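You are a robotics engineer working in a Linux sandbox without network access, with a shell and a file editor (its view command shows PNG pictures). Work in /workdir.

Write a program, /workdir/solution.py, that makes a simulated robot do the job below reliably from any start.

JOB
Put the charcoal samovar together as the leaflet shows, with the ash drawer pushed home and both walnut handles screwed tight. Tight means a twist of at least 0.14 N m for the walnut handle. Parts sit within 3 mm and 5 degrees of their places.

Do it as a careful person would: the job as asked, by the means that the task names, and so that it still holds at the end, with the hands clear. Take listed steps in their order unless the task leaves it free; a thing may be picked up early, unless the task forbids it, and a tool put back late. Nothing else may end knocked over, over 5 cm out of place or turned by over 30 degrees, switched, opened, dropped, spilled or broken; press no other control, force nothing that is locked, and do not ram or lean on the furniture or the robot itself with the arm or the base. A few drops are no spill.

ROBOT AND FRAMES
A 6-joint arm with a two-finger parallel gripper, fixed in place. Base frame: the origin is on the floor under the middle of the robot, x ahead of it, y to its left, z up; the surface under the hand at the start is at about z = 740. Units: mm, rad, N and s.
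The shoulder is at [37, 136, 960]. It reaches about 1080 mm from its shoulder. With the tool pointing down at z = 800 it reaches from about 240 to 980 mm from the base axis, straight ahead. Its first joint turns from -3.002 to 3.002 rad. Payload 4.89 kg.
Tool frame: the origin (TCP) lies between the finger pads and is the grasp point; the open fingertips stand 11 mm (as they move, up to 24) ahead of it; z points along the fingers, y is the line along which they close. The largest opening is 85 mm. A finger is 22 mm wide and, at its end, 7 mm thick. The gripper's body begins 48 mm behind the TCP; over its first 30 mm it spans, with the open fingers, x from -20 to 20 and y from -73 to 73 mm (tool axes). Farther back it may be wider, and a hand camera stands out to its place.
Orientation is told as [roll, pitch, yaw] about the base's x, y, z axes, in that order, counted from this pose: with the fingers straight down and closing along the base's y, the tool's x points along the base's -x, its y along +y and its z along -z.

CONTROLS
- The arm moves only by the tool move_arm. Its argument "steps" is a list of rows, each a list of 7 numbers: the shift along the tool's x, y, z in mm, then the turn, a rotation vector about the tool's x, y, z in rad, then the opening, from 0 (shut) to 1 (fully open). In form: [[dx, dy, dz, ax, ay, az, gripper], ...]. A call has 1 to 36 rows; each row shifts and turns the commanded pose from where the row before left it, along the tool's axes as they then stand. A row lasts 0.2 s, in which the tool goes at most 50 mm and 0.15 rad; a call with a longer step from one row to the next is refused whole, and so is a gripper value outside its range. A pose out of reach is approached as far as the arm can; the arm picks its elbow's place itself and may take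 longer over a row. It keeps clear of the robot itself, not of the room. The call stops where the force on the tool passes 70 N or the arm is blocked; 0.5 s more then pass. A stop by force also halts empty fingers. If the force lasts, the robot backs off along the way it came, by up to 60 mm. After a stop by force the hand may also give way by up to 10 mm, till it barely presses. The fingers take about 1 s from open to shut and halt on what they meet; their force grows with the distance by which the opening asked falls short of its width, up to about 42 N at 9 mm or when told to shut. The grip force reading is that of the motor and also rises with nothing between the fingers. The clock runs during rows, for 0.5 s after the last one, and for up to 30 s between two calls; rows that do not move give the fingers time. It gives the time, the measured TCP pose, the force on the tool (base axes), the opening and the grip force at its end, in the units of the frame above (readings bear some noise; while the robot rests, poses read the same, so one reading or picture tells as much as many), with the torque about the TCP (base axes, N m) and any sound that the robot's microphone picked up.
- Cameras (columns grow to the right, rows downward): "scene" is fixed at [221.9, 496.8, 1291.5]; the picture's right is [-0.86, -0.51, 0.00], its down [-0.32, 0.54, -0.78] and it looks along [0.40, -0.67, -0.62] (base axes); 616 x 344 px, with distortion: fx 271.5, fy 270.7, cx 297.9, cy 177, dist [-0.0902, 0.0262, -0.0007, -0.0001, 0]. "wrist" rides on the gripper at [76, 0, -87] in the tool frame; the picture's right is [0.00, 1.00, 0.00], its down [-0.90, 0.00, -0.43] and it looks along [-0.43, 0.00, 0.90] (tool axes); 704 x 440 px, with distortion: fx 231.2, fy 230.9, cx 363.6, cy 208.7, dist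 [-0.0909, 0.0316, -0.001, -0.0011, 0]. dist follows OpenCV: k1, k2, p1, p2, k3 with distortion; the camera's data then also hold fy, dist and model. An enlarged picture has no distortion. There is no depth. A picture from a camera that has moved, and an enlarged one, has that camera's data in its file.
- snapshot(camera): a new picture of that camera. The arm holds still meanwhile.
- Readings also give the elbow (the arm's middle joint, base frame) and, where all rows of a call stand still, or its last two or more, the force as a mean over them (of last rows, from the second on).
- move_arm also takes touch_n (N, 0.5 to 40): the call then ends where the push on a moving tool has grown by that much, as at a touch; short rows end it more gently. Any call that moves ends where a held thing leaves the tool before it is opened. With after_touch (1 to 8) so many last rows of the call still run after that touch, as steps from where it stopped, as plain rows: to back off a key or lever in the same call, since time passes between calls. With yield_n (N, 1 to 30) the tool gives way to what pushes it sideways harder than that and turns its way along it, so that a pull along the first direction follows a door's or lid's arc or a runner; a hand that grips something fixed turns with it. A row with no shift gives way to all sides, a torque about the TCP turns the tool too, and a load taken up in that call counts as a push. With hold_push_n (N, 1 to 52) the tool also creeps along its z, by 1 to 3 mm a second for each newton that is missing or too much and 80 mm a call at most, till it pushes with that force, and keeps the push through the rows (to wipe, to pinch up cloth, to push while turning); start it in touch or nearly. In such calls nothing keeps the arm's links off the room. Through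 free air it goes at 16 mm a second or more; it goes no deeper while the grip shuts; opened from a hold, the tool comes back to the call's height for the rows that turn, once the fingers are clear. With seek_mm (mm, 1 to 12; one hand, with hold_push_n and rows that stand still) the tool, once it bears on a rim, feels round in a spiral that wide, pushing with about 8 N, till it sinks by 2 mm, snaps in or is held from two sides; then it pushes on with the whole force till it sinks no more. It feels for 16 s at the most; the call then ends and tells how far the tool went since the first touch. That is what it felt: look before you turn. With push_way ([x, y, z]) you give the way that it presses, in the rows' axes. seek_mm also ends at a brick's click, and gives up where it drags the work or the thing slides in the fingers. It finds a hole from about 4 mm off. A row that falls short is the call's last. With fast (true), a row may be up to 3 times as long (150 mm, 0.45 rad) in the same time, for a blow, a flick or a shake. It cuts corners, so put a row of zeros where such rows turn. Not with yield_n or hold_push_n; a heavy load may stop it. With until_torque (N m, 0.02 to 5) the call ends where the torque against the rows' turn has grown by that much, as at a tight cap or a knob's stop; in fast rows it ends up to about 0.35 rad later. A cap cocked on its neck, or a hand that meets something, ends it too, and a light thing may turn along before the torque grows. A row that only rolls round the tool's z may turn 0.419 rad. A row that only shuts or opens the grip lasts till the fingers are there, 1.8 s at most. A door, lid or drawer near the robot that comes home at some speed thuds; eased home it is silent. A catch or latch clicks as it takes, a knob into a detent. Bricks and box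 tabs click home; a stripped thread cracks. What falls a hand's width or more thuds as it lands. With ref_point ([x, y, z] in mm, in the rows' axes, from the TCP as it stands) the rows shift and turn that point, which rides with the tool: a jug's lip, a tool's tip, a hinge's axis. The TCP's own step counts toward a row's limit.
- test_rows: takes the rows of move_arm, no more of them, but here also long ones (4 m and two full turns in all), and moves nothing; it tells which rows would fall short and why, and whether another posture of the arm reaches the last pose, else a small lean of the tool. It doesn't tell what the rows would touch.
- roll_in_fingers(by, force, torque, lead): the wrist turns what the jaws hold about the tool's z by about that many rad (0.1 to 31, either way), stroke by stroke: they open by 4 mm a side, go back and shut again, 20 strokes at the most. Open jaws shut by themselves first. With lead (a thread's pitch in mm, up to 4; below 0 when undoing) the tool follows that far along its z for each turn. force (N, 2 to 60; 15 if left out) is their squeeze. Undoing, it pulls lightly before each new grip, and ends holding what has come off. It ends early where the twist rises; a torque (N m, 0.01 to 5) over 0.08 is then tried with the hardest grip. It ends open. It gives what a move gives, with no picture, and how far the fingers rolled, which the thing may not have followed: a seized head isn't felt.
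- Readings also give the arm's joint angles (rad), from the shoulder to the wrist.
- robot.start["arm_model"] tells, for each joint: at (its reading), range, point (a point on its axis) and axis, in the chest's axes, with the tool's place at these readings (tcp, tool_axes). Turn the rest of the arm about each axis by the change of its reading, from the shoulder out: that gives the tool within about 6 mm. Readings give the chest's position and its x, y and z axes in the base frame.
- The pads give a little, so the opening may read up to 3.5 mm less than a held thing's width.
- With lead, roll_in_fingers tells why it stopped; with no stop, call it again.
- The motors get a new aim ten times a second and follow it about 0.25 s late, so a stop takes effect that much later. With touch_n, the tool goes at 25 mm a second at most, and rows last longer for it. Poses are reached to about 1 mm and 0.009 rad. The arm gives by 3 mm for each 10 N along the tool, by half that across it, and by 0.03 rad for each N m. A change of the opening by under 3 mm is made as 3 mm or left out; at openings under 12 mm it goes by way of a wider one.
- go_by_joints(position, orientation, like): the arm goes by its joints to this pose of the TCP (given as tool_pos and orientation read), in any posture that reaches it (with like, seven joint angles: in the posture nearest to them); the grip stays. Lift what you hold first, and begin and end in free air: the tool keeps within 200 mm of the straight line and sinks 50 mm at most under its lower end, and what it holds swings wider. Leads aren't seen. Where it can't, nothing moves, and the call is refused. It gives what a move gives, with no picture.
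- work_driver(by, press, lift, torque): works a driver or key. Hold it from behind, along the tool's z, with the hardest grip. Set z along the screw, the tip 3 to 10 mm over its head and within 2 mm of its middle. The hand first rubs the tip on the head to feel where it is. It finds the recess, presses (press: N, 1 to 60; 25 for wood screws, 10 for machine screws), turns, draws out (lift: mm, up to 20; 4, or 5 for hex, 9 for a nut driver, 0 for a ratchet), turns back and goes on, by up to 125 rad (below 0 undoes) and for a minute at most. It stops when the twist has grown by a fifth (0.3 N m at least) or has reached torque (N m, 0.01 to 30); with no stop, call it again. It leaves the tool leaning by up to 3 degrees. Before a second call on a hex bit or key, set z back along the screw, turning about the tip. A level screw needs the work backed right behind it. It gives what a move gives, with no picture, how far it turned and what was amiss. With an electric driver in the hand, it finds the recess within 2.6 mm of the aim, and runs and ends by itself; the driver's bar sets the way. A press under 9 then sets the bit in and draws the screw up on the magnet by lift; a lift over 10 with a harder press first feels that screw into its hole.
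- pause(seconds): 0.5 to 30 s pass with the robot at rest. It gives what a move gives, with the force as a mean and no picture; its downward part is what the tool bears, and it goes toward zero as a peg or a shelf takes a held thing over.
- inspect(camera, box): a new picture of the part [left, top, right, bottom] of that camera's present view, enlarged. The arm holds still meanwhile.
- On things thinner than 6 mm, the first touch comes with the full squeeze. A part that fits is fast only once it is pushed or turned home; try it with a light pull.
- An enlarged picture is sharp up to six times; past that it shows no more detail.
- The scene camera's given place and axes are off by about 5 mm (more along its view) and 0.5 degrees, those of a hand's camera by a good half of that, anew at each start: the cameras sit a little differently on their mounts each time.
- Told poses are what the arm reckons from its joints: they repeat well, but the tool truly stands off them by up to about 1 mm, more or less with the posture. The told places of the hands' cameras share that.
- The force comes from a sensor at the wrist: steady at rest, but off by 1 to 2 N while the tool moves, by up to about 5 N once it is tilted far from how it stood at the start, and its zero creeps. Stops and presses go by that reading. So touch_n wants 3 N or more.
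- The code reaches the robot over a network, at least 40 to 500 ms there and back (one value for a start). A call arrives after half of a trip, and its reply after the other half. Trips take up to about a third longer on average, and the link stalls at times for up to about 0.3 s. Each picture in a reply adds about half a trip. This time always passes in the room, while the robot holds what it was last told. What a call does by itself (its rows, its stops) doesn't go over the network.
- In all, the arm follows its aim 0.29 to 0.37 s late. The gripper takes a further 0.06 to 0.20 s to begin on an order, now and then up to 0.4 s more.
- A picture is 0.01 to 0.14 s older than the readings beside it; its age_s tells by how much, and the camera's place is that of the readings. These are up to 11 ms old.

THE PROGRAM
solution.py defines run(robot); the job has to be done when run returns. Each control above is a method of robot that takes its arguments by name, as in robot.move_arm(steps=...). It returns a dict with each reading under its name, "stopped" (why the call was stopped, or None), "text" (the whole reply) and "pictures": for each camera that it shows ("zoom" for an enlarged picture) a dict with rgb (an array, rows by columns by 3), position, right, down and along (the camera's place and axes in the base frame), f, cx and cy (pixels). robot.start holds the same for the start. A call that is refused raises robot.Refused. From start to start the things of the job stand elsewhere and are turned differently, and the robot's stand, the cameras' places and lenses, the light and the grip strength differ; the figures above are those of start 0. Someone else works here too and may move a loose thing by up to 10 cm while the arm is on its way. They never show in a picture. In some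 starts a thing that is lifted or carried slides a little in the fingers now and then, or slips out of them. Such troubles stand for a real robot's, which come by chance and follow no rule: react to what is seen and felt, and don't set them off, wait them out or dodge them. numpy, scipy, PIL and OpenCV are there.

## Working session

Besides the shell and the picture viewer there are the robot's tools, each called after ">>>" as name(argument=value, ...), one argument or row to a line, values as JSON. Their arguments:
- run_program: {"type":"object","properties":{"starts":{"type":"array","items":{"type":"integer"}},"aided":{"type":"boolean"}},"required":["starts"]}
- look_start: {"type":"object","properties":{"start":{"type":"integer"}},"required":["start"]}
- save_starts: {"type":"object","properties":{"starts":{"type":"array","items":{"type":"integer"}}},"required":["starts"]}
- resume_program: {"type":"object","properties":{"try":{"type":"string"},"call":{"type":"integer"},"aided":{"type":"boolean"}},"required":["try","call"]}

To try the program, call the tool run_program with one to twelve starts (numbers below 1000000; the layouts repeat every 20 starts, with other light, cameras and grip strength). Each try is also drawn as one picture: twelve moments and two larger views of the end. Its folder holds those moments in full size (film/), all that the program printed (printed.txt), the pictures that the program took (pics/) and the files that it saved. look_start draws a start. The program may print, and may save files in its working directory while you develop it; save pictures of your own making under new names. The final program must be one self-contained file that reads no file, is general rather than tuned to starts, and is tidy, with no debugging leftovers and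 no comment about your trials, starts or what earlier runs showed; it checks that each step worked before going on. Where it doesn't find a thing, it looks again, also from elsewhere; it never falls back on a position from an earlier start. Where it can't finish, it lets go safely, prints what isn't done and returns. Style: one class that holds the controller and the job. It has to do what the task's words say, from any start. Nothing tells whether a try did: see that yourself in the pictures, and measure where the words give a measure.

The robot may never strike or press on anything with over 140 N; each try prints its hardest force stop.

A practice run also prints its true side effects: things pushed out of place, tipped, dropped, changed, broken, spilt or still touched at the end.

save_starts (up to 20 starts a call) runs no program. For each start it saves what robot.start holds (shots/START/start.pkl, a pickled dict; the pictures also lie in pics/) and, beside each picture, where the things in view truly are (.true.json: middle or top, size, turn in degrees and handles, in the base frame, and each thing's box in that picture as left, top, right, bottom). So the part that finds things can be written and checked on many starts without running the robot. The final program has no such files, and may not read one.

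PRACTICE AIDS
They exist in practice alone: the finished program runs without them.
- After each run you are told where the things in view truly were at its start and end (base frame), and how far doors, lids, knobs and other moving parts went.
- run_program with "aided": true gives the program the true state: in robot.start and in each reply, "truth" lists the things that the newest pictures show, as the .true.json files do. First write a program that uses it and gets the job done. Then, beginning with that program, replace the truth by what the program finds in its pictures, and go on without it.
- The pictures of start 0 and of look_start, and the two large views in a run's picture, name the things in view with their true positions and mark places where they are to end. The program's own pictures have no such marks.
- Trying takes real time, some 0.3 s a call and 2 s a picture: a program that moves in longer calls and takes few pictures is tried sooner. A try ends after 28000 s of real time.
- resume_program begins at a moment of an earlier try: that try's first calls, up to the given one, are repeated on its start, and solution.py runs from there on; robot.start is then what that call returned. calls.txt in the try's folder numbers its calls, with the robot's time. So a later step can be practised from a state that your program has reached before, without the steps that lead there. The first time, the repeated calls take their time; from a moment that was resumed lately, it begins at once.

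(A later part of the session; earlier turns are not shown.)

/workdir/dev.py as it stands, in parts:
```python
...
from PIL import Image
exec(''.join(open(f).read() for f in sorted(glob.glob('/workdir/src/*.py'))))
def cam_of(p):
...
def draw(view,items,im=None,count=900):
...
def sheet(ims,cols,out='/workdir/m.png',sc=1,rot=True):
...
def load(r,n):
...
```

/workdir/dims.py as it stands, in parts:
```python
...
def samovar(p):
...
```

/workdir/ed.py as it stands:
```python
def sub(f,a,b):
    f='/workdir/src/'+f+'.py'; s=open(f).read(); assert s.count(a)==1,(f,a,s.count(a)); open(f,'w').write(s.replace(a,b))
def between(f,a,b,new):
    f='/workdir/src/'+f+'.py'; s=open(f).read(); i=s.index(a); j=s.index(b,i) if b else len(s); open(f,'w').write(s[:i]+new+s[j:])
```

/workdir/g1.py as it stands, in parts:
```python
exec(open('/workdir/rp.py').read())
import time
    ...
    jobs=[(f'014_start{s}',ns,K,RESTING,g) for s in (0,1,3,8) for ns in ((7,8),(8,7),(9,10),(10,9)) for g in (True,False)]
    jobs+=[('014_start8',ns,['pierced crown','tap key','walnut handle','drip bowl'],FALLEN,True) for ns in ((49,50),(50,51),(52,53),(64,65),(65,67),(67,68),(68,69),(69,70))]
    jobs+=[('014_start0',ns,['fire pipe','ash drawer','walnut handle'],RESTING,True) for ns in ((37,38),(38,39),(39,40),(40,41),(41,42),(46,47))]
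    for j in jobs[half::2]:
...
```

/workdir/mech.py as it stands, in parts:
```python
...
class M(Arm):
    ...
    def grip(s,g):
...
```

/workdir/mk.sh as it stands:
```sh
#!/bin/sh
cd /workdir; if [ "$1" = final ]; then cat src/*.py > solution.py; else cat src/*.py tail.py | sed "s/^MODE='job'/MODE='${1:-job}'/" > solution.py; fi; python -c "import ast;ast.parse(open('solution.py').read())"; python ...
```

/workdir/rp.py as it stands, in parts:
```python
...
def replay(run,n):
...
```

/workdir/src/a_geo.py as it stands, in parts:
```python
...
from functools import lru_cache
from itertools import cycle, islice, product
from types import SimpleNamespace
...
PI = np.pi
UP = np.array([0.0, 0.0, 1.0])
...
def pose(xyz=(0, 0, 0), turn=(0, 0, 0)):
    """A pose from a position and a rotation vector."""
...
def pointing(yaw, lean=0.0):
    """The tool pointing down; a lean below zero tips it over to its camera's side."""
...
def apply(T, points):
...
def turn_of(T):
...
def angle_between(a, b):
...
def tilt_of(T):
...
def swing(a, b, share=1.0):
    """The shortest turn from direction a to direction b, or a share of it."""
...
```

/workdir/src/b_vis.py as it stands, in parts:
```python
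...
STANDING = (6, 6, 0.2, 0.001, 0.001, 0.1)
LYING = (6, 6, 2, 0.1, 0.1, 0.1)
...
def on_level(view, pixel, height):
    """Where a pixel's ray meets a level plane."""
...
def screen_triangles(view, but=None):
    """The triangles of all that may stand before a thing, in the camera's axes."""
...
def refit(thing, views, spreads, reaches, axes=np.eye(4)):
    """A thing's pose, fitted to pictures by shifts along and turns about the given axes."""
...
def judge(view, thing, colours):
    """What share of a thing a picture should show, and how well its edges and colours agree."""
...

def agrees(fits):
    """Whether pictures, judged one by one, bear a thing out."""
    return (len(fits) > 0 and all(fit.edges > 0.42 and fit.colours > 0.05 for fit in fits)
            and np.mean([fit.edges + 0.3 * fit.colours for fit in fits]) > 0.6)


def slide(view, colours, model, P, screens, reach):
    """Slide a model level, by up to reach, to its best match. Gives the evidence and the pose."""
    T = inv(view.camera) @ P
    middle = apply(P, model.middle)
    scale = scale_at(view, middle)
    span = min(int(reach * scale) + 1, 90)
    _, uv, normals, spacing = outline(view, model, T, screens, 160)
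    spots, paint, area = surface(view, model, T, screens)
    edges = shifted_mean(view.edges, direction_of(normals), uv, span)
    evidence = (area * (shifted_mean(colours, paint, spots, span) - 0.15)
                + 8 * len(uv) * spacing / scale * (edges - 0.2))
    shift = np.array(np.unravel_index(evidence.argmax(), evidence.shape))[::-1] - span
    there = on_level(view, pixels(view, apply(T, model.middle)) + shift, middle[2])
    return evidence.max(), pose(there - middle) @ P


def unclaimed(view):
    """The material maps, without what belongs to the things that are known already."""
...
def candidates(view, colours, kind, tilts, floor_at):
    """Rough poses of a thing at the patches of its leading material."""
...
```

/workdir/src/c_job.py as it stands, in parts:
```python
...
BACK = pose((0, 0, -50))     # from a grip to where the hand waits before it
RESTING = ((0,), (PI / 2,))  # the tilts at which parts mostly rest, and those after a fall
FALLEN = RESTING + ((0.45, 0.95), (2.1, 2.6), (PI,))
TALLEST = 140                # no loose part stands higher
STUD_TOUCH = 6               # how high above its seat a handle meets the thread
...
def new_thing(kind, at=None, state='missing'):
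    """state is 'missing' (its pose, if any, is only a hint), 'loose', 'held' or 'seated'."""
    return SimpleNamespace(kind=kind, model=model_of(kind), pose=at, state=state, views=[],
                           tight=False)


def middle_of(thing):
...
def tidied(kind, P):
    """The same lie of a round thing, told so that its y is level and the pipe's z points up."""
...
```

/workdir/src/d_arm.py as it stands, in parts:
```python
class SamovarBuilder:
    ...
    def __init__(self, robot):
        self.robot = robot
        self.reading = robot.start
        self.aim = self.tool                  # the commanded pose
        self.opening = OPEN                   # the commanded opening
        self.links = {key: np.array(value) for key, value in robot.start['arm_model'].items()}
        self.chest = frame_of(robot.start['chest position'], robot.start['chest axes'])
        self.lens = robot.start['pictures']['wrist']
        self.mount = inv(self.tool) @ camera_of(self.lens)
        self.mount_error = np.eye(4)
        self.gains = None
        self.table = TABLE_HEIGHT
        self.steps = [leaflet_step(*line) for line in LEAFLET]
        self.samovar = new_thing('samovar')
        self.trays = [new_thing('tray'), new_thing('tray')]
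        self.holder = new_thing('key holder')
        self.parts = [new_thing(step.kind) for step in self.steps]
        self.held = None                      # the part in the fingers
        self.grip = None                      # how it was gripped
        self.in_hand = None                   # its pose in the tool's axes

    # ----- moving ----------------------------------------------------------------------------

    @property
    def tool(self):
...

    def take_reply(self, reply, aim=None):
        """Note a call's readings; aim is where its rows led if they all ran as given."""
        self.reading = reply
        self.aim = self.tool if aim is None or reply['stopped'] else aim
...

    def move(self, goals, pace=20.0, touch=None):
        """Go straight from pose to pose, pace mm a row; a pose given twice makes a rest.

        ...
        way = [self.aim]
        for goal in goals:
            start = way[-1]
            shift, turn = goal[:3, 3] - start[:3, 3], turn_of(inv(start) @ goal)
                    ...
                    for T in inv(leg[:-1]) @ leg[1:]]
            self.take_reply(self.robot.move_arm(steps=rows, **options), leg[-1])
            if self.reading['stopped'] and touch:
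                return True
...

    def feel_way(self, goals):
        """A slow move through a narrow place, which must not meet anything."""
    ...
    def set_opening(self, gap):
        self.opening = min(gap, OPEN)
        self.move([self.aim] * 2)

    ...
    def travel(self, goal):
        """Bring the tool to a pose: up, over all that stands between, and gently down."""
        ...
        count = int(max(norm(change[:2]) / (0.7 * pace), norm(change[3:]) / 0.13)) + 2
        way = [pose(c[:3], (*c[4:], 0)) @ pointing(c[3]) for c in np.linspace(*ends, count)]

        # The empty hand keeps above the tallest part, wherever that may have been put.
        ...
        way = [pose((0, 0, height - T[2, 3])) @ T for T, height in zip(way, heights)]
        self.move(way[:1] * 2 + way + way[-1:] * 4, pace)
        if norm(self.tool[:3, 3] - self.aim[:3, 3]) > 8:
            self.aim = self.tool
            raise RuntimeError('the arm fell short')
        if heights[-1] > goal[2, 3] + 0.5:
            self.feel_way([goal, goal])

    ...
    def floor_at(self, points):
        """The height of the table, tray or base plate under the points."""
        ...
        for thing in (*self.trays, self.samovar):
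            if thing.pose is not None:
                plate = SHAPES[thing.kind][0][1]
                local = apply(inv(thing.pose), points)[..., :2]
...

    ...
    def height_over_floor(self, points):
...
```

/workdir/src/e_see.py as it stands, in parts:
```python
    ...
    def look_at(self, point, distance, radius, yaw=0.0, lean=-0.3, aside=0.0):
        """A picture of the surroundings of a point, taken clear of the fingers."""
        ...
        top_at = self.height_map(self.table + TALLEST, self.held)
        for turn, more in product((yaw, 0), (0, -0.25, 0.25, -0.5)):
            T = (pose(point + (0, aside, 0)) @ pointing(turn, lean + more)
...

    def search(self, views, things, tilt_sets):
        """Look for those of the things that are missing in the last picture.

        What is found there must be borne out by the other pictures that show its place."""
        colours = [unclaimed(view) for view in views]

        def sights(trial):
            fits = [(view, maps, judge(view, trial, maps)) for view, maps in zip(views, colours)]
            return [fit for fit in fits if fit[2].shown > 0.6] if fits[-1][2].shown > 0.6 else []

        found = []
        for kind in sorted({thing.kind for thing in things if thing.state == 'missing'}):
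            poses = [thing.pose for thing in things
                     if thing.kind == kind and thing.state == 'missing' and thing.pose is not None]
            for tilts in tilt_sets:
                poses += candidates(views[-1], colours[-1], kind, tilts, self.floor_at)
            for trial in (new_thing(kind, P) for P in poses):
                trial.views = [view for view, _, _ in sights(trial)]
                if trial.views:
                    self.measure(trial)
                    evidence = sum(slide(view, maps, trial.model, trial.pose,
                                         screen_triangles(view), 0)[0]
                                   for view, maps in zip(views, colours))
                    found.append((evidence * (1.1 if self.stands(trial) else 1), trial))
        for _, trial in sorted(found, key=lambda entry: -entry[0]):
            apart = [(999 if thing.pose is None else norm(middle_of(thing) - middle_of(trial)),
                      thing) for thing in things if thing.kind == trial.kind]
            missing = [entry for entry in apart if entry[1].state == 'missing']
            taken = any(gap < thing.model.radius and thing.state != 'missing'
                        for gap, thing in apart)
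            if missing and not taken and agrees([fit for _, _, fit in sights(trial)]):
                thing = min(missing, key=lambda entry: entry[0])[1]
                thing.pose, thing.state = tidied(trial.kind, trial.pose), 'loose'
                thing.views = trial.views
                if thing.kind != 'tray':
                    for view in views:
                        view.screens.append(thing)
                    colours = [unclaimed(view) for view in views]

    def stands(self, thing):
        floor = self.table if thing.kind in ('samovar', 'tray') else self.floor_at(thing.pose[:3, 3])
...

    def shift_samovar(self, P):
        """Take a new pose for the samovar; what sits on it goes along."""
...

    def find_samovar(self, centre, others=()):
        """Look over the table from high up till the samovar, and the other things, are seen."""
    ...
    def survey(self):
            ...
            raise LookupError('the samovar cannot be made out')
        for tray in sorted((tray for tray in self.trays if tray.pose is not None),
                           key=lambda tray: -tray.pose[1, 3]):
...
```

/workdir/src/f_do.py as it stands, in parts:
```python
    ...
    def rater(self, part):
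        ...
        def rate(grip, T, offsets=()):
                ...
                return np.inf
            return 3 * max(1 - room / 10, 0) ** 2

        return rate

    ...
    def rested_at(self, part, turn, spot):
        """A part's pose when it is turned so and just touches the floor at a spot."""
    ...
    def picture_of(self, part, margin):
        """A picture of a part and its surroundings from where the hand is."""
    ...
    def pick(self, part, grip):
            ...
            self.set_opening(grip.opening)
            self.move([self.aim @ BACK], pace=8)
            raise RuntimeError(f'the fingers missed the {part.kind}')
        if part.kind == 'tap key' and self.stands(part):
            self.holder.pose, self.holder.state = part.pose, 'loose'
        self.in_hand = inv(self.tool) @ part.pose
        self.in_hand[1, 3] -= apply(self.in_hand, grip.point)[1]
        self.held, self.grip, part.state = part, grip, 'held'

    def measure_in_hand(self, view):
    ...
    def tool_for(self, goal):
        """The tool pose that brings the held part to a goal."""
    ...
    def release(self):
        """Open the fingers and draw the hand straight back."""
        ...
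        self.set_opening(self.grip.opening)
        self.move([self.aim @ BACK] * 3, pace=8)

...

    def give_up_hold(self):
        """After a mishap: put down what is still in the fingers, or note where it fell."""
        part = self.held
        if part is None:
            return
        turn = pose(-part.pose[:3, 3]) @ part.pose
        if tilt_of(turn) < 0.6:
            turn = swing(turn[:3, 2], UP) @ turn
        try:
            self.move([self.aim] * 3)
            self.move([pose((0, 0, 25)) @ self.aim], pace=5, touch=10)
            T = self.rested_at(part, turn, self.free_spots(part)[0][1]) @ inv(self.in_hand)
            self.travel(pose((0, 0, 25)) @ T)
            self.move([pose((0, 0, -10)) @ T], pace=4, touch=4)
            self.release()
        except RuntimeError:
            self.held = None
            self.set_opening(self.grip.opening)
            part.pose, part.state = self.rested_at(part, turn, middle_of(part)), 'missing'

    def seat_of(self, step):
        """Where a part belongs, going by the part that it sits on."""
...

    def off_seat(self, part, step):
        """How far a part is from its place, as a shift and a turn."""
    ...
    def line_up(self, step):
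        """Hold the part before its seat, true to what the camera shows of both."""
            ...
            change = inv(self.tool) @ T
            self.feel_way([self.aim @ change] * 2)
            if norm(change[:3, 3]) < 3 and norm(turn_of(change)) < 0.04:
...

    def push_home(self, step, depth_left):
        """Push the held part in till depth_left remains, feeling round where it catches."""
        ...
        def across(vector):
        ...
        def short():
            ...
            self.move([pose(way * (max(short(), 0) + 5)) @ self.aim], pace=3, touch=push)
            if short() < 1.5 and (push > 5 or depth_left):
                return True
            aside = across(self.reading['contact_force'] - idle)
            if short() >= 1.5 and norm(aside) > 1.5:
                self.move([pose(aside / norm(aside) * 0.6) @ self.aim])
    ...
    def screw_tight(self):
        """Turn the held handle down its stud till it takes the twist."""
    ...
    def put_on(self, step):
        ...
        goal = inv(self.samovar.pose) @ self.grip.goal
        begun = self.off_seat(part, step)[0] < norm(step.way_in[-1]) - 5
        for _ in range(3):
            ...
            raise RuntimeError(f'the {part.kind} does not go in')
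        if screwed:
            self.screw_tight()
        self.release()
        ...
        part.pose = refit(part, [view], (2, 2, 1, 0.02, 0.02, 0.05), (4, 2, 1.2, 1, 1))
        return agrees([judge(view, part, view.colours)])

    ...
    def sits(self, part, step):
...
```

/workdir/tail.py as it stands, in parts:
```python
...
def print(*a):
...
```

```bash
cd /workdir && cat > g2.py <<'E'
import pickle,numpy as np,collections
R=pickle.load(open('g1_0.pkl','rb'))+pickle.load(open('g1_1.pkl','rb'))
def sc(f): return [x for x in f if x]
print('false, two views, top by min edges')
F=[r for r in R if r[4]>25 and len(sc(r[7]))==2]
for r in sorted(F,key=lambda r:-min(x[0] for x in r[7]))[:40]: print(r[0][4:],r[1],r[2],r[3],r[4],r[5],r[6],r[7])
print('true best')
T=collections.defaultdict(list)
for r in R:
    if not r[3] and r[4]<4: T[r[:3]].append(r)
for k,v in sorted(T.items(),key=lambda kv:kv[0][2]):
    r=max(v,key=lambda r:np.mean([x[0] for x in sc(r[7])] or [0])); print(k[0][4:],k[1:],r[4],r[5],r[7]) if k[1] in((7,8),(10,9)) else 0
E
python g2.py
```

```text
false, two views, top by min edges
start0 (41, 42) fire pipe True 717.4 1.56 [595.0, 330.0, 752.0] [[0.79, 0.15, 0.0, 2.19], [0.66, 0.08, 0.02, 1.56]]
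start8 (65, 67) walnut handle True 431.4 0.79 [941.0, -561.0, 763.0] [[0.63, 0.04, 0.07, 1.65], [0.75, 0.15, 0.1, 1.05]]
start8 (69, 70) tap key True 530.0 2.79 [900.0, -547.0, 765.0] [[0.63, 0.7, 0.49, 1.94], [0.64, 0.7, 0.48, 1.94]]
start0 (41, 42) fire pipe True 720.4 1.61 [595.0, 333.0, 754.0] [[0.8, 0.07, 0.0, 2.22], [0.62, 0.11, 0.02, 1.57]]
start8 (65, 67) walnut handle True 423.2 0.43 [934.0, -556.0, 764.0] [[0.61, 0.07, 0.09, 1.68], [0.74, 0.09, 0.12, 1.07]]
start0 (41, 42) fire pipe True 720.0 1.6 [595.0, 332.0, 755.0] [[0.78, 0.04, 0.0, 2.23], [0.61, 0.1, 0.02, 1.58]]
start0 (41, 42) fire pipe True 720.2 1.61 [595.0, 333.0, 755.0] [[0.78, 0.06, 0.0, 2.23], [0.61, 0.09, 0.02, 1.58]]
start8 (65, 67) walnut handle True 421.3 0.53 [937.0, -552.0, 764.0] [[0.6, 0.05, 0.06, 1.67], [0.71, 0.08, 0.07, 1.06]]
start8 (65, 67) walnut handle True 426.2 2.59 [938.0, -557.0, 763.0] [[0.6, 0.05, 0.09, 1.66], [0.76, 0.08, 0.12, 1.06]]
start8 (67, 68) walnut handle True 488.5 1.7 [1162.0, -172.0, 754.0] [[0.6, 0.14, 0.0, 0.74], [0.61, 0.14, 0.0, 0.74]]
start8 (65, 67) walnut handle True 424.7 0.52 [934.0, -558.0, 764.0] [[0.59, -0.01, 0.1, 1.67], [0.73, 0.1, 0.12, 1.07]]
start8 (65, 67) walnut handle True 427.2 2.57 [936.0, -559.0, 762.0] [[0.57, 0.06, 0.1, 1.66], [0.75, 0.08, 0.11, 1.06]]
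start0 (41, 42) fire pipe True 716.1 1.55 [594.0, 329.0, 757.0] [[0.61, 0.08, 0.0, 2.23], [0.57, 0.12, 0.02, 1.59]]
start0 (41, 42) fire pipe True 716.2 1.56 [594.0, 329.0, 757.0] [[0.7, 0.07, 0.0, 2.22], [0.57, 0.12, 0.02, 1.59]]
start8 (67, 68) tap key True 768.6 0.43 [1119.0, -678.0, 766.0] [[0.57, 0.4, 0.03, 0.8], [0.57, 0.39, 0.03, 0.8]]
start8 (67, 68) drip bowl True 465.5 1.97 [898.0, -446.0, 771.0] [[0.57, 0.27, 0.01, 1.16], [0.58, 0.26, 0.01, 1.16]]
start8 (67, 68) walnut handle True 481.1 1.02 [1156.0, -177.0, 760.0] [[0.57, 0.32, 0.0, 0.75], [0.56, 0.32, 0.0, 0.75]]
start8 (67, 68) drip bowl True 549.6 1.66 [918.0, -542.0, 769.0] [[0.56, 0.28, 0.16, 1.11], [0.56, 0.26, 0.16, 1.11]]
start8 (64, 65) pierced crown True 354.7 1.99 [906.0, -460.0, 774.0] [[0.55, 0.15, 0.03, 1.12], [0.64, 0.2, 0.04, 1.84]]
start8 (67, 68) tap key True 769.4 0.43 [1120.0, -678.0, 766.0] [[0.55, 0.41, 0.03, 0.8], [0.55, 0.41, 0.03, 0.8]]
start8 (67, 68) tap key True 765.7 2.55 [1120.0, -673.0, 764.0] [[0.55, 0.43, 0.03, 0.79], [0.56, 0.43, 0.03, 0.79]]
start8 (67, 68) tap key True 794.9 3.01 [1144.0, -691.0, 767.0] [[0.55, 0.49, 0.03, 0.77], [0.56, 0.49, 0.03, 0.77]]
start8 (67, 68) walnut handle True 358.5 1.61 [940.0, -455.0, 753.0] [[0.55, 0.15, 0.03, 1.03], [0.56, 0.13, 0.03, 1.03]]
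start0 (8, 7) fire pipe True 702.0 1.58 [582.0, 315.0, 763.0] [[0.57, 0.1, 0.05, 0.99], [0.53, 0.17, 0.02, 0.9]]
start0 (8, 7) fire pipe True 700.1 1.55 [581.0, 313.0, 764.0] [[0.58, 0.06, 0.05, 0.99], [0.53, 0.15, 0.02, 0.91]]
start0 (8, 7) fire pipe False 702.0 1.58 [582.0, 315.0, 763.0] [[0.57, 0.1, 0.05, 0.99], [0.53, 0.17, 0.02, 0.9]]
start0 (8, 7) fire pipe False 700.1 1.55 [581.0, 313.0, 764.0] [[0.58, 0.06, 0.05, 0.99], [0.53, 0.15, 0.02, 0.91]]
start8 (67, 68) pierced crown True 343.0 1.97 [901.0, -440.0, 774.0] [[0.53, 0.19, 0.01, 1.16], [0.55, 0.2, 0.02, 1.16]]
start8 (67, 68) tap key True 803.8 1.69 [1151.0, -694.0, 748.0] [[0.53, 0.46, 0.03, 0.75], [0.54, 0.45, 0.03, 0.75]]
start8 (67, 68) tap key True 802.8 1.57 [1150.0, -693.0, 748.0] [[0.53, 0.39, 0.02, 0.75], [0.54, 0.38, 0.03, 0.75]]
start8 (67, 68) tap key True 762.9 0.48 [1116.0, -673.0, 766.0] [[0.53, 0.39, 0.02, 0.8], [0.53, 0.38, 0.03, 0.8]]
start8 (67, 68) walnut handle True 353.1 1.64 [940.0, -447.0, 754.0] [[0.53, 0.12, 0.02, 1.03], [0.53, 0.1, 0.02, 1.03]]
start8 (67, 68) walnut handle True 340.6 0.54 [925.0, -449.0, 764.0] [[0.53, 0.07, 0.05, 1.08], [0.54, 0.06, 0.05, 1.08]]
start8 (65, 67) walnut handle True 419.6 2.89 [932.0, -552.0, 762.0] [[0.52, 0.07, 0.07, 1.67], [0.62, 0.05, 0.07, 1.07]]
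start8 (67, 68) tap key True 645.3 0.0 [1042.0, -580.0, 767.0] [[0.52, 0.63, 0.08, 0.89], [0.52, 0.62, 0.08, 0.89]]
start8 (67, 68) tap key True 455.8 2.58 [906.0, -445.0, 763.0] [[0.52, 0.75, 0.05, 1.12], [0.54, 0.72, 0.05, 1.12]]
start8 (67, 68) tap key True 773.2 2.11 [1124.0, -679.0, 762.0] [[0.52, 0.59, 0.03, 0.79], [0.52, 0.57, 0.03, 0.79]]
start8 (69, 70) pierced crown True 344.1 2.09 [896.0, -456.0, 774.0] [[0.52, 0.18, 0.03, 2.0], [0.52, 0.16, 0.03, 1.99]]
start8 (65, 67) drip bowl True 469.4 1.82 [901.0, -449.0, 770.0] [[0.51, 0.32, 0.02, 1.84], [0.52, 0.25, 0.01, 1.15]]
start8 (64, 65) pierced crown True 391.9 1.99 [902.0, -551.0, 774.0] [[0.51, 0.27, 0.02, 1.13], [0.53, 0.42, 0.03, 1.86]]
true best
start0 ((10, 9), 'ash drawer') 0.7 0.0 [[0.68, 0.72, 0.04, 1.24], [0.74, 0.7, 0.02, 1.22]]
start1 ((10, 9), 'ash drawer') 0.8 0.0 [[0.7, 0.7, 0.01, 1.23], [0.72, 0.66, 0.0, 1.23]]
start0 ((7, 8), 'drip bowl') 1.2 0.0 [[0.84, 0.87, 0.0, 1.1], [0.88, 0.97, 0.0, 1.38]]
start1 ((7, 8), 'drip bowl') 1.0 0.0 [[0.81, 0.86, 0.0, 1.12], [0.87, 0.97, 0.0, 1.41]]
start3 ((7, 8), 'drip bowl') 0.2 0.0 [None, [0.77, 0.78, 0.0, 1.11]]
start3 ((10, 9), 'drip bowl') 0.5 0.0 [None, [0.85, 0.98, 0.0, 1.37]]
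start8 ((7, 8), 'drip bowl') 1.2 0.0 [None, [0.83, 0.83, 0.0, 1.12]]
start8 ((10, 9), 'drip bowl') 1.2 0.0 [None, [0.86, 0.95, 0.0, 1.38]]
start0 ((10, 9), 'fire pipe') 0.5 0.0 [[0.86, 0.54, 0.05, 0.99], [0.87, 0.39, 0.02, 1.18]]
start1 ((10, 9), 'fire pipe') 0.8 0.0 [[0.85, 0.51, 0.04, 0.99], [0.8, 0.45, 0.0, 1.16]]
start0 ((10, 9), 'pierced crown') 1.3 0.0 [[0.83, 0.6, 0.0, 1.03], [0.83, 0.66, 0.0, 0.91]]
start1 ((10, 9), 'pierced crown') 1.1 0.0 [[0.8, 0.7, 0.0, 1.04], [0.81, 0.71, 0.0, 0.91]]
start0 ((7, 8), 'tank lid') 1.6 0.0 [[0.87, 0.76, 0.03, 0.96], [0.84, 0.77, 0.0, 1.07]]
start1 ((7, 8), 'tank lid') 1.1 0.0 [[0.85, 0.77, 0.0, 0.97], [0.79, 0.71, 0.0, 1.09]]
start3 ((7, 8), 'tank lid') 0.7 0.0 [None, [0.82, 0.79, 0.0, 0.97]]
start3 ((10, 9), 'tank lid') 0.7 0.0 [None, [0.77, 0.65, 0.0, 1.06]]
start8 ((7, 8), 'tank lid') 1.2 0.0 [None, [0.87, 0.74, 0.0, 0.97]]
start8 ((10, 9), 'tank lid') 1.0 0.0 [None, [0.82, 0.68, 0.0, 1.07]]
start0 ((10, 9), 'tap key') 0.3 0.0 [[0.61, 0.69, 0.01, 1.03], [0.69, 0.74, 0.0, 1.25]]
start1 ((10, 9), 'tap key') 0.7 0.0 [[0.63, 0.69, 0.0, 1.02], [0.67, 0.7, 0.0, 1.23]]
start0 ((7, 8), 'teapot') 1.5 0.0 [[0.77, 0.85, 0.0, 1.33], [0.76, 0.8, 0.0, 1.19]]
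start1 ((7, 8), 'teapot') 0.3 0.0 [[0.78, 0.87, 0.0, 1.36], [0.71, 0.8, 0.0, 1.21]]
start3 ((7, 8), 'teapot') 0.4 0.0 [None, [0.67, 0.8, 0.0, 1.36]]
start3 ((10, 9), 'teapot') 0.3 0.0 [None, [0.65, 0.79, 0.0, 1.19]]
start8 ((7, 8), 'teapot') 1.7 0.0 [None, [0.73, 0.91, 0.0, 1.35]]
start8 ((10, 9), 'teapot') 1.7 0.0 [None, [0.74, 0.87, 0.0, 1.19]]
start0 ((7, 8), 'teapot lid') 1.1 0.0 [[0.83, 0.79, 0.0, 1.06], [0.82, 0.82, 0.0, 0.91]]
start1 ((7, 8), 'teapot lid') 0.2 0.0 [[0.83, 0.74, 0.0, 1.07], [0.8, 0.77, 0.0, 0.92]]
start3 ((7, 8), 'teapot lid') 0.3 0.0 [[0.45, 0.61, 0.1, 1.45], [0.82, 0.64, 0.0, 1.08]]
start3 ((10, 9), 'teapot lid') 0.2 0.0 [None, [0.77, 0.63, 0.0, 0.91]]
start8 ((7, 8), 'teapot lid') 1.9 0.0 [[0.8, 0.79, 0.0, 1.43], [0.85, 0.73, 0.0, 1.07]]
start8 ((10, 9), 'teapot lid') 1.6 0.0 [None, [0.8, 0.74, 0.0, 0.91]]
start0 ((10, 9), 'walnut handle') 0.2 0.0 [[0.76, 0.61, 0.0, 1.19], [0.68, 0.63, 0.0, 1.01]]
start1 ((10, 9), 'walnut handle') 1.2 1.58 [[0.71, 0.62, 0.0, 1.15], [0.7, 0.66, 0.0, 1.13]]
```

```bash
cd /workdir && grep -l "left the tool" runs/*/printed.txt runs/*/log.txt 2>/dev/null; for f in $(grep -l "left the tool" runs/*/printed.txt 2>/dev/null); do echo $f; grep -B4 "left the tool" $f | cut -c1-220 | head -24; done; grep -h "in hand shift" runs/014_start3/log.txt | head -14
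```

```text
runs/010_start3/printed.txt
runs/013_start1/printed.txt
runs/014_start3/log.txt
runs/010_start3/printed.txt
[ 793.3        -119.6         963.69546641]
crown set2 364.2 [793.1, -120.0, 963.3] [0.0, 0.003, 0.002] [-1.2, -0.2, 6.5] [0.13, -0.07, 0.02] 60.8 26.3  
pot down 377.9 [526.9, 132.6, 820.5] [-0.003, 0.0, -0.056] [-0.5, -0.4, 0.0] [0.03, -0.08, 0.03] 73.2 0.1  
pot grip 379.9 [526.9, 132.7, 820.5] [-0.003, -0.002, -0.056] [-0.9, -0.5, 0.2] [0.03, -0.13, 0.03] 52.5 26.9  
STOP stopped in row 5: the held thing left the tool; the commanded pose is now the measured one 381.7 [526.3, 132.8, 870.4] [-0.003, -0.002, -0.056] [-0.6, -0.1, -0.2] [-0.01, -0.1, 0.0] 40.0 1.5 stopped in row 5: the he
runs/013_start1/printed.txt
      cpu 0.1 | tray:l s0.16 e0.63 c0.58 d[-2.3, -0.1, -2.4] t0/0 | drawer:l s1.00 e0.78 c0.70 d[2.0, -0.9, -3.5] t0/2 | handle:l s0.27 e0.42 c0.40 d[-0.3, -0.5, -1.4] t0/0
   #69 t251 move_arm n3  [320.9, -185.3, 805.9] [0.0, 0.316, -0.004] F[0.9, 1.0, 0.1] gap 38.4   
   #70 t253 move_arm n8 {'touch_n': 6} [310.0, -185.1, 772.2] [0.0, 0.316, -0.004] F[0.6, 0.9, 0.3] gap 38.4   
   #71 t255 move_arm n2  [310.1, -185.1, 772.2] [0.0, 0.316, -0.012] F[0.6, 0.7, 0.3] gap 16.0   
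   #72 t256 move_arm n7  [309.1, -185.0, 833.1] [0.0, 0.316, -0.004] F[0.6, 0.8, -0.2] gap 0.0  stopped in row 6: the held thing left the tool; the commanded pose is  
      in hand shift [0.2, -0.1, -0.3] turn [-0.    -0.003  0.   ]
      in hand shift [-0.8, 0.2, 0.6] turn [ 0.    -0.002 -0.   ]
      in hand shift [-0.2, 0.2, 1.7] turn [ 0.016 -0.015 -0.002]
      in hand shift [-0.2, 0.2, 0.1] turn [ 0.002  0.001 -0.   ]
      in hand shift [-0.8, 0.1, -1.1] turn [ 0.     0.011 -0.003]
      in hand shift [-0.2, 0.6, 0.4] turn [0.001 0.004 0.001]
      in hand shift [-0.3, -0.2, 3.8] turn [ 0.005 -0.003 -0.   ]
      in hand shift [0.1, 0.0, -0.1] turn [-0.    -0.002 -0.001]
      in hand shift [-0.2, -0.1, 3.6] turn [ 0.     0.004 -0.003]
      in hand shift [-0.1, 0.3, 0.2] turn [-0.001  0.001 -0.003]
      in hand shift [0.0, 0.1, -0.2] turn [ 0.003  0.008 -0.001]
      in hand shift [0.1, 0.0, 1.4] turn [0.001 0.005 0.034]
```

```bash
cd /workdir && cp -r src src_014 && cat > e1.py <<'E'
from ed import *
# ---- vision acceptance
between('b_vis','def agrees(fits):','def slide(','''def agrees(fit):
    """Whether a picture bears out that a known thing is still there."""
    return fit.edges > 0.42 and fit.colours > 0.05 and fit.edges + 0.3 * fit.colours > 0.6


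def convince(fits):
    """Whether pictures from different sides prove a new find."""
    return (all(fit.shown > 0.5 and fit.edges > 0.5 and fit.colours > 0.12 for fit in fits)
            and np.mean([fit.edges + 0.3 * fit.colours for fit in fits]) > 0.7)


''')
# ---- leaflet
sub('c_job','211.3','213'); sub('c_job','273.8','275.5')
sub('c_job','''                           tight=False)''','''                           taken_at=None, tight=False)''')
sub('c_job','''        self.in_hand = None                   # its pose in the tool's axes
''','''        self.in_hand = None                   # its pose in the tool's axes
        self.way_out = []                     # tool poses that lead it away from its seat
        self.blocked = []                     # tool poses at which a grip has failed
''')
# ---- arm
sub('d_arm' if 'def take_reply' in open('src/d_arm.py').read() else 'c_job','''"""Note a call's readings; aim is where its rows led if they all ran as given."""''','''"""Note a call's readings; aim is where its rows led, if the arm is still on its way."""''')
A='d_arm'
sub(A,'''        for goal in goals:
            start = way[-1]''','''        for goal in goals + goals[-1:]:
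            start = way[-1]''')
sub(A,'''            self.take_reply(self.robot.move_arm(steps=rows, **options), leg[-1])''','''            self.take_reply(self.robot.move_arm(steps=rows, **options),
                            leg[-1] if first + 37 < len(way) else None)''')
sub(A,"self.move([self.aim] * 2)","self.move([self.aim])")
sub(A,'''        way = [pose(c[:3], (*c[4:], 0)) @ pointing(c[3]) for c in np.linspace(*ends, count)]
''','''        course = np.linspace(*ends, count)
        if self.held:
            # Go round the open tank, where a part that slipped would be lost.
            outward = course[:, :2] - self.samovar.pose[:2, 3]
            radii = norm(outward, axis=1, keepdims=True) + 0.01
            course[:, :2] += outward * (min(105, radii[[0, -1]].min()) / radii - 1).clip(0)
        way = [pose(c[:3], (*c[4:], 0)) @ pointing(c[3]) for c in course]
''')
sub(A,'''way[-1:] * 4, pace)
        if norm(self.tool[:3, 3] - self.aim[:3, 3]) > 8:
            self.aim = self.tool
''','''way[-1:] * 3, pace)
        if norm(self.tool[:3, 3] - way[-1][:3, 3]) > 8:
''')
sub(A,'''        if heights[-1] > goal[2, 3] + 0.5:
            self.feel_way([goal, goal])''','''        if norm(self.tool[:3, 3] - goal[:3, 3]) > 1.5:
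            self.feel_way([goal])''')
sub(A,'''            if thing.pose is not None:
                plate''','''            if thing.state != 'missing':
                plate''')
# ---- seeing
S='e_see'
sub(S,"for turn, more in product((yaw, 0), (0, -0.25, 0.25, -0.5)):","for turn, more in product((yaw, yaw / 2), (0, -0.25, 0.25, -0.5)):")
between(S,'    def search(self','    def shift_samovar','''    def search(self, views, things, tilt_sets):
        """Look for those of the things that are missing; every one of the pictures must agree."""
        colours = [unclaimed(view) for view in views]

        def fits(trial):
            return [judge(view, trial, maps) for view, maps in zip(views, colours)]

        found = []
        for kind in sorted({thing.kind for thing in things if thing.state == 'missing'}):
            poses = [thing.pose for thing in things
                     if thing.kind == kind and thing.state == 'missing' and thing.pose is not None]
            for tilts in tilt_sets:
                poses += candidates(views[-1], colours[-1], kind, tilts, self.floor_at)
            for trial in (new_thing(kind, P) for P in poses):
                if all(fit.shown > 0.5 for fit in fits(trial)):
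                    trial.views = views
                    self.measure(trial)
                    evidence = sum(slide(view, maps, trial.model, trial.pose,
                                         screen_triangles(view), 0)[0]
                                   for view, maps in zip(views, colours))
                    found.append((evidence * (1.1 if self.stands(trial) else 1), trial))
        for _, trial in sorted(found, key=lambda entry: -entry[0]):
            apart = [(999 if thing.pose is None else norm(middle_of(thing) - middle_of(trial)),
                      thing) for thing in things if thing.kind == trial.kind]
            missing = [entry for entry in apart if entry[1].state == 'missing']
            taken = any(gap < thing.model.radius and thing.state != 'missing'
                        for gap, thing in apart)
            if missing and not taken and convince(fits(trial)):
                thing = min(missing, key=lambda entry: entry[0])[1]
                thing.pose, thing.state = tidied(trial.kind, trial.pose), 'loose'
                thing.views = views
                if thing.kind != 'tray':
                    for view in views:
                        view.screens.append(thing)
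                    colours = [unclaimed(view) for view in views]

    def stands(self, thing):
        origin = thing.pose[:3, 3]
        return tilt_of(thing.pose) < 0.08 and abs(origin[2] - self.floor_at(origin)) < 4

    def measure(self, thing):
        """Refine a loose thing's pose from its pictures, and let it rest on its floor."""
        if not self.stands(thing):
            thing.pose = refit(thing, thing.views, LYING, (4, 2, 1.2, 1))
        if self.stands(thing):
            thing.pose = thing.pose @ swing(UP, thing.pose[2, :3])
        over = self.height_over_floor(apply(thing.pose, thing.model.corners))
        if thing.kind == 'samovar':
            over = thing.pose[2, 3] - self.table
        thing.pose = pose((0, 0, -over if -5 < over < 4 else 0)) @ thing.pose
        thing.pose = refit(thing, thing.views[-1:], STANDING, (4, 2, 1.2, 1))

    def review(self, views, wanted):
        """Bring the places of the loose parts up to date with the last of the pictures."""
        view = views[-1]
        for part in [part for part in self.parts if part.state == 'loose']:
            sight = view.camera[:3, 3] - middle_of(part)
            plain = norm(sight) < 400 and angle_between(sight, UP) < 1
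            least = 0.25 if part.kind == wanted else 0.8 if plain else np.inf
            if judge(view, part, view.colours).shown < least:
                continue
            before = part.pose
            part.views = part.views[-1:] + [view]
            self.measure(part)
            if not agrees(judge(view, part, view.colours)):
                part.pose, part.state, part.views = before, 'missing', []
                for other in views:
                    other.screens = [thing for thing in other.screens if thing is not part]
        if norm(view.camera[:3, 3] - views[0].camera[:3, 3]) > 50:
            self.search(views, [part for part in self.parts if part.kind == wanted], FALLEN)
            self.search(views, [part for part in self.parts if part.kind != wanted], RESTING)

    def find(self, kind):
        """A loose part of that kind, just seen and known from two sides."""
        def likeliest():
            return min((p for p in self.parts if p.kind == kind and p.state != 'seated'),
                       key=lambda p: (p.state != 'loose', 9 if p.pose is None else tilt_of(p.pose)))

        part = likeliest()
        spots = [self.samovar.pose[:3, 3] + (x, y, 0)
                 for x, y in product((-260, -70), (-460, -230, 0, 230, 460))]
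        place = spots[2] if part.pose is None else middle_of(part)
        for spot in [place] + sorted(spots, key=lambda spot: norm(spot - place)):
            views = []
            for side in SIDES if spot is place else SIDES[1:3]:
                try:
                    view = (self.look_at(middle_of(part), 270, 105, *side)
                            if part.state == 'loose' else self.look_at(spot, 350, 170, *side))
                except RuntimeError as trouble:
                    print(f'Looking for the {kind}: {trouble}.')
                    continue
                views = views[-1:] + [view]
                self.review(views, kind)
                part = likeliest()
                if part.state == 'loose' and len(part.views) > 1 and part.views[-1] is view:
                    return part
        raise LookupError(f'the {kind} is nowhere to be seen')

''')
between(S,"        for tray in sorted((tray for",None,'''        trays = sorted((tray for tray in self.trays if tray.pose is not None),
                       key=lambda tray: -tray.pose[1, 3])
        for yaws, tray in product(((0.6, -0.6), (-0.2, 1.1), (0.2, -1.1)), trays):
            if any(part.state == 'missing' for part in self.parts):
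                views = [self.look_at(middle_of(tray), 380, 185, yaw) for yaw in yaws]
                tray.state = 'missing'
                self.search(views, [tray], RESTING[:1])
                tray.state = 'loose'
                self.search(views, self.parts, RESTING)
''')
sub('c_job','''TALLEST = 140 ''','''SIDES = ((0, -0.3), (0.8, -0.3), (-0.8, -0.3), (0, 0.1), (0.4, -0.6))  # yaws and leans for looks
TALLEST = 140 ''')
sub('a_geo','from itertools import cycle, islice, product','from itertools import product')
# ---- doing
D='f_do'
sub(D,'''            return 3 * max(1 - room / 10, 0) ** 2

        return rate''','''            failures = sum(norm(B[:3, 3] - T[:3, 3]) < 15 and norm(turn_of(inv(B) @ T)) < 0.4
                           for B in self.blocked)
            return 3 * max(1 - room / 10, 0) ** 2 + 2 * failures

        return rate''')
sub(D,'''            self.move([self.aim @ BACK], pace=8)
            raise RuntimeError(f'the fingers missed the {part.kind}')''','''            self.move([self.aim @ BACK], pace=8)
            self.blocked.append(T)
            part.state = 'missing'
            raise RuntimeError(f'the fingers missed the {part.kind}')''')
sub(D,'''        self.held, self.grip, part.state = part, grip, 'held'
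''','''        self.held, self.grip, self.way_out, part.state = part, grip, [], 'held'
        if part.taken_at is None or self.stands(part) and part.pose[2, 3] < self.table + 8:
            part.taken_at = part.pose
''')
sub(D,"self.move([self.aim @ BACK] * 3, pace=8)","self.move([self.aim @ BACK] * 2, pace=8)")
between(D,'    def give_up_hold','    def seat_of','''    def give_up_hold(self):
        """After a mishap: put back what is still in the fingers, or note where it fell."""
        part = self.held
        if part is None:
            return
        try:
            self.move([self.aim] * 2)
            self.move(self.way_out or [pose((0, 0, 10)) @ self.aim], pace=5, touch=15)
            T = self.tool_for(part.taken_at)
            self.travel(pose((0, 0, 30)) @ T)
            self.move([pose((0, 0, -6)) @ T], pace=4, touch=4)
            self.release()
        except RuntimeError:
            self.held = None
            self.set_opening(self.grip.opening)
            turn = pose(-part.pose[:3, 3]) @ part.pose
            part.pose, part.state = self.rested_at(part, turn, middle_of(part)), 'missing'

''')
sub(D,'''            self.feel_way([self.aim @ change] * 2)''','''            self.feel_way([T])''')
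sub(D,'''            if short() < 1.5 and (push > 5 or depth_left):
                return True
            aside = across(self.reading['contact_force'] - idle)
            if short() >= 1.5 and norm(aside) > 1.5:''','''            if short() < 2.5 and (push > 5 or depth_left):
                return True
            aside = across(self.reading['contact_force'] - idle)
            if short() >= 2.5 and norm(aside) > 1.5:''')
between(D,'''        begun = self.off_seat(part, step)[0]''','''        if screwed:
            self.screw_tight()''','''        near = self.off_seat(part, step)[0] < norm(step.way_in[-1]) + 10
        on_stud = screwed and self.off_seat(part, step)[0] < STUD_TOUCH + 1
        for _ in range(0 if on_stud else 3):
            way = [self.samovar.pose @ pose(offset + 2.5 * UP) @ goal @ inv(self.in_hand)
                   for offset in step.way_in @ step.seat[:3, :3].T]
            if near:
                self.move([pose(-2.5 * UP) @ T for T in way[::-1]], pace=4, touch=20)
            self.travel(way[0])
            near, self.way_out = True, [pose(-2.5 * UP) @ T for T in way[::-1]]
            self.feel_way(way)
            if not self.line_up(step):
                self.move(self.way_out, pace=8)
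                self.find_samovar(self.samovar.pose[:3, 3])
                near, self.way_out = False, []
            elif screwed and (norm(self.in_hand[:2, 3]) > 2 or tilt_of(self.in_hand) < PI - 0.05):
                raise RuntimeError('the handle does not sit on the axis of the hand')
            elif self.push_home(step, STUD_TOUCH if screwed else 0):
                break
        else:
            if not on_stud:
                raise RuntimeError(f'the {part.kind} does not go in')
''')
sub(D,"return agrees([judge(view, part, view.colours)])","return agrees(judge(view, part, view.colours))")
E
python e1.py && sed -n '/def put_on/,/# ----- the job/p' src/f_do.py
```

```text
Traceback (most recent call last):
  File "/workdir/e1.py", line 18, in <module>
    sub('c_job','''        self.in_hand = None                   # its pose in the tool's axes
    ~~~^^^^^^^^^^^^^^^^^^^^^^^^^^^^^^^^^^^^^^^^^^^^^^^^^^^^^^^^^^^^^^^^^^^^^^^^^^^^^^^^^^^^^^^
  File "/workdir/ed.py", line 2, in sub
    f='/workdir/src/'+f+'.py'; s=open(f).read(); assert s.count(a)==1,(f,a,s.count(a)); open(f,'w').write(s.replace(a,b))
                                                        ^^^^^^^^^^^^^
AssertionError: ('/workdir/src/c_job.py', "        self.in_hand = None                   # its pose in the tool's axes\n", 0)
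```

```bash
cd /workdir && rm -r src && cp -r src_014 src && cat > ed.py <<'E'
import glob
def _find(a):
    fs=[f for f in glob.glob('/workdir/src/*.py') if a in open(f).read()]
    assert len(fs)==1 and open(fs[0]).read().count(a)==1,(a,fs)
    return fs[0],open(fs[0]).read()
def sub(*x):
    a,b=x[-2:]; f,s=_find(a); open(f,'w').write(s.replace(a,b))
def between(*x):
    a,b,new=x[-3:]; f,s=_find(a); i=s.index(a); j=s.index(b,i) if b else len(s); open(f,'w').write(s[:i]+new+s[j:])
E
python - <<'E'
s=open('/workdir/e1.py').read()
i=s.index("between(D,'''        begun"); j=s.index('sub(D,"return agrees')
s=s[:i]+s[j:]
open('/workdir/e1.py','w').write(s)
E
cat >> e1.py <<'E'
between('    def put_on(self, step):','        view = self.picture_of(part, 50)','''    def insert(self, step):
        """Carry the held part to its seat and push it in, a handle as far as the thread."""
        part = self.held
        screwed = part.kind == 'walnut handle'
        goal = inv(self.samovar.pose) @ self.grip.goal
        for _ in range(3):
            way = [self.samovar.pose @ pose(offset) @ goal @ inv(self.in_hand)
                   for offset in step.way_in @ step.seat[:3, :3].T]
            if self.off_seat(part, step)[0] < norm(step.way_in[-1]) + 10:
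                self.feel_way(way[::-1], 20)
            raised = [pose(2.5 * UP) @ T for T in way]
            self.travel(raised[0])
            self.way_out = way[::-1]
            if len(way) > 1:
                self.feel_way(raised[1:])
            if not self.line_up(step):
                self.move(self.way_out, pace=8)
                self.way_out = []
                self.find_samovar(self.samovar.pose[:3, 3])
            elif screwed and (norm(self.in_hand[:2, 3]) > 2 or tilt_of(self.in_hand) < PI - 0.05):
                raise RuntimeError('the handle does not sit on the axis of the hand')
            elif self.push_home(step, STUD_TOUCH if screwed else 0):
                return
        raise RuntimeError(f'the {part.kind} does not go in')

    def put_on(self, step):
        """Fit the held part, let go and look how it sits."""
        part = self.held
        screwed = part.kind == 'walnut handle'
        if not screwed or self.off_seat(part, step)[0] > STUD_TOUCH + 1.5:
            self.insert(step)
        if screwed:
            self.screw_tight()
        self.release()
''')
between('    def feel_way(self, goals):','    def set_opening','''    def feel_way(self, goals, touch=8):
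        """A slow move through a narrow place, which must not meet anything."""
        if self.move(goals, pace=5, touch=touch):
            raise RuntimeError('something is in the way')

''')
between('    def give_up_hold','    def seat_of','''    def give_up_hold(self):
        """After a mishap: put back what is still in the fingers, or note where it fell."""
        part = self.held
        if part is None:
            return
        try:
            self.move([self.aim])
            self.feel_way(self.way_out or [pose(10 * UP) @ self.aim], 15)
            T = self.tool_for(part.taken_at)
            self.travel(pose(30 * UP) @ T)
            self.move([pose(-6 * UP) @ T], pace=4, touch=4)
            self.release()
        except RuntimeError:
            self.release()
            turn = pose(-part.pose[:3, 3]) @ part.pose
            part.pose, part.state = self.rested_at(part, turn, middle_of(part)), 'missing'

''')
E
python e1.py && ./mk.sh && grep -n "agrees\|RESTING\|convince" src/*.py | cut -c1-150
```

```text
src/b_vis.py:244:def agrees(fit):
src/b_vis.py:249:def convince(fits):
src/c_job.py:47:RESTING = ((0,), (PI / 2,))  # the tilts at which parts mostly rest, and those after a fall
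src/c_job.py:48:FALLEN = RESTING + ((0.45, 0.95), (2.1, 2.6), (PI,))
src/e_see.py:70:            if missing and not taken and convince(fits(trial)):
src/e_see.py:107:            if not agrees(judge(view, part, view.colours)):
src/e_see.py:113:            self.search(views, [part for part in self.parts if part.kind != wanted], RESTING)
src/e_see.py:160:            self.search([view], things, RESTING[:1])
src/e_see.py:211:                self.search(views, [tray], RESTING[:1])
src/e_see.py:213:                self.search(views, self.parts, RESTING)
src/f_do.py:354:        return agrees(judge(view, part, view.colours))
```

```bash
cd /workdir && cat > e2.py <<'E'
from ed import *
between("        if self.held:\n            self.held.pose = self.tool","    def move(self","""        part = self.held
        if part is None:
            return
        part.pose = self.tool @ self.in_hand
        if reply['finger_gap'] < self.grip.width - 6 or 'left the' in str(reply['stopped']):
            turn = pose(-part.pose[:3, 3]) @ part.pose
            self.held, part.state, part.views = None, 'missing', []
            part.pose = self.rested_at(part, turn, middle_of(part))
            raise RuntimeError(f'the {part.kind} slipped')

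""")
between('    def give_up_hold','    def seat_of','''    def give_up_hold(self):
        """After a mishap: put back what is still in the fingers, or else set it down below."""
        try:
            if self.held:
                self.feel_way(self.way_out or [pose(10 * UP) @ self.aim], 15)
                self.travel(pose(30 * UP) @ self.tool_for(self.held.taken_at))
        except (RuntimeError, self.robot.Refused) as trouble:
            print(f'No way back: {trouble}.')
        try:
            if self.held:
                height = self.height_over_floor(apply(self.held.pose, self.held.model.corners))
                self.move([pose(-(height + 5) * UP) @ self.aim], pace=4, touch=4)
                self.release()
        except RuntimeError as trouble:
            print(f'While letting go: {trouble}.')

''')
sub("""        if part.taken_at is None or self.stands(part) and part.pose[2, 3] < self.table + 8:
""","""        if part.taken_at is None or apply(part.pose, part.model.corners)[:, 2].min() < self.table + 8:
""")
E
python e2.py && ./mk.sh && cat > g3.py <<'E'
exec(open('/workdir/rp.py').read())
import time
for run,pairs in (('014_start0',((7,8),(9,10))),('014_start1',((7,8),(9,10))),('014_start3',((8,9),(10,11))),('014_start8',((8,9),(10,11)))):
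    b,_,d=replay(run,pairs[0][0])
    for ns in pairs:
        t0=time.time(); views=[]; truth=[]
        for n in ns:
            _,v,d=replay(run,n); v.screens=v.screens[:1]+[b.samovar]; views.append(v); truth+=d['truth']
        c=on_level(v,v.size/2,740); tray=min(b.trays,key=lambda t:norm(t.pose[:3,3]-c))
        tray.state='missing'; b.search(views,[tray],RESTING[:1]); print('tray',tray.state,tray.pose[:3,3].round(1),turn_of(tray.pose).round(2),[(t['centre'],t['yaw']) for t in d['truth'] if 'tray' in t['name']]); tray.state='loose'
        b.search(views,b.parts,RESTING)
        print(run,ns,round(time.time()-t0),[(p.kind,round(min([norm(middle_of(p)-t['centre']) for t in truth if KIND.get(t['name'])==p.kind]+[999]),1)) for p in b.parts if p.state=='loose' and p.views[-1] is views[-1]])
E
python g3.py
```

```text
tray loose [489.3 272.6 740.1] [0.   0.   0.03] [([489.0, 274.0, 747.0], -91.0)]
014_start0 (7, 8) 20 [('drip bowl', np.float64(1.2)), ('tank lid', np.float64(1.6)), ('teapot', np.float64(1.5)), ('teapot lid', np.float64(1.1))]
tray loose [ 497.9 -303.3  740. ] [ 0.    0.   -0.08] [([498.0, -303.0, 752.0], -95.0)]
014_start0 (9, 10) 13 [('ash drawer', np.float64(0.8)), ('tap key', np.float64(0.6)), ('walnut handle', np.float64(1.1)), ('walnut handle', np.float64(0.9)), ('fire pipe', np.float64(0.8)), ('pierced crown', np.float64(1.1))]
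tray missing [442.2 307.9 740. ] [ 0.   -0.   -1.58] [([444.0, 314.0, 747.0], -90.0)]
014_start1 (7, 8) 21 [('drip bowl', np.float64(0.9)), ('tank lid', np.float64(1.1)), ('teapot', np.float64(0.3)), ('teapot lid', np.float64(0.2))]
tray loose [ 450.  -260.4  740. ] [ 0.  0. -0.] [([450.0, -260.0, 752.0], -90.0)]
014_start1 (9, 10) 12 [('ash drawer', np.float64(0.2)), ('tap key', np.float64(0.7)), ('walnut handle', np.float64(0.5)), ('walnut handle', np.float64(1.1)), ('fire pipe', np.float64(0.7)), ('pierced crown', np.float64(0.8))]
tray loose [596.1 183.  740.3] [-0.    0.    3.11] [([601.0, 181.0, 747.0], -93.0)]
014_start3 (8, 9) 19 [('drip bowl', np.float64(0.4)), ('tank lid', np.float64(0.7)), ('teapot', np.float64(0.3)), ('teapot lid', np.float64(0.2))]
tray loose [ 597.3 -410.5  740. ] [ 0. -0.  0.] [([600.0, -410.0, 752.0], -90.0)]
014_start3 (10, 11) 11 [('ash drawer', np.float64(0.5)), ('tap key', np.float64(0.7)), ('walnut handle', np.float64(0.9)), ('walnut handle', np.float64(0.5)), ('fire pipe', np.float64(1.2)), ('pierced crown', np.float64(0.9))]
tray loose [497.4 161.1 739.4] [ 0. -0.  0.] [([498.0, 162.0, 747.0], -90.0)]
014_start8 (8, 9) 21 [('drip bowl', np.float64(1.3)), ('tank lid', np.float64(1.0)), ('teapot', np.float64(1.7)), ('teapot lid', np.float64(1.6))]
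tray loose [ 489.9 -408.6  739.5] [ 0.   -0.   -0.04] [([494.0, -408.0, 752.0], -92.0)]
014_start8 (10, 11) 12 [('ash drawer', np.float64(1.6)), ('tap key', np.float64(1.9)), ('walnut handle', np.float64(1.9)), ('walnut handle', np.float64(1.1)), ('fire pipe', np.float64(1.1)), ('pierced crown', np.float64(1.4))]
```

```bash
cd /workdir && cat > g4.py <<'E'
exec(open('/workdir/rp.py').read())
ims=[]
for run,n,c,yaw in (('014_start0',8,(489,274),-1),('014_start0',15,(489,274),-1),('014_start3',9,(601,181),-3),('014_start3',11,(600,-410),0)):
    b,v,d=replay(run,n); v.screens=v.screens[:1]
    t=new_thing('tray',pose((*c,740),(0,0,np.radians(yaw))))
    k=2; big=SimpleNamespace(**vars(v)); big.image=cv2.resize(v.image,None,fx=k,fy=k,interpolation=cv2.INTER_CUBIC); big.focal*=k; big.centre=(v.centre+.5)*k-.5; big.size=v.size*k
    big.image=255*(big.image.clip(0,255)/255)**0.7
    im=draw(big,[t],count=400)
    ims.append(im[:, 300:1200] if n!=15 else im[:, 200:1100])
sheet(ims,2)
E
python g4.py
```

```text
(no output)
```

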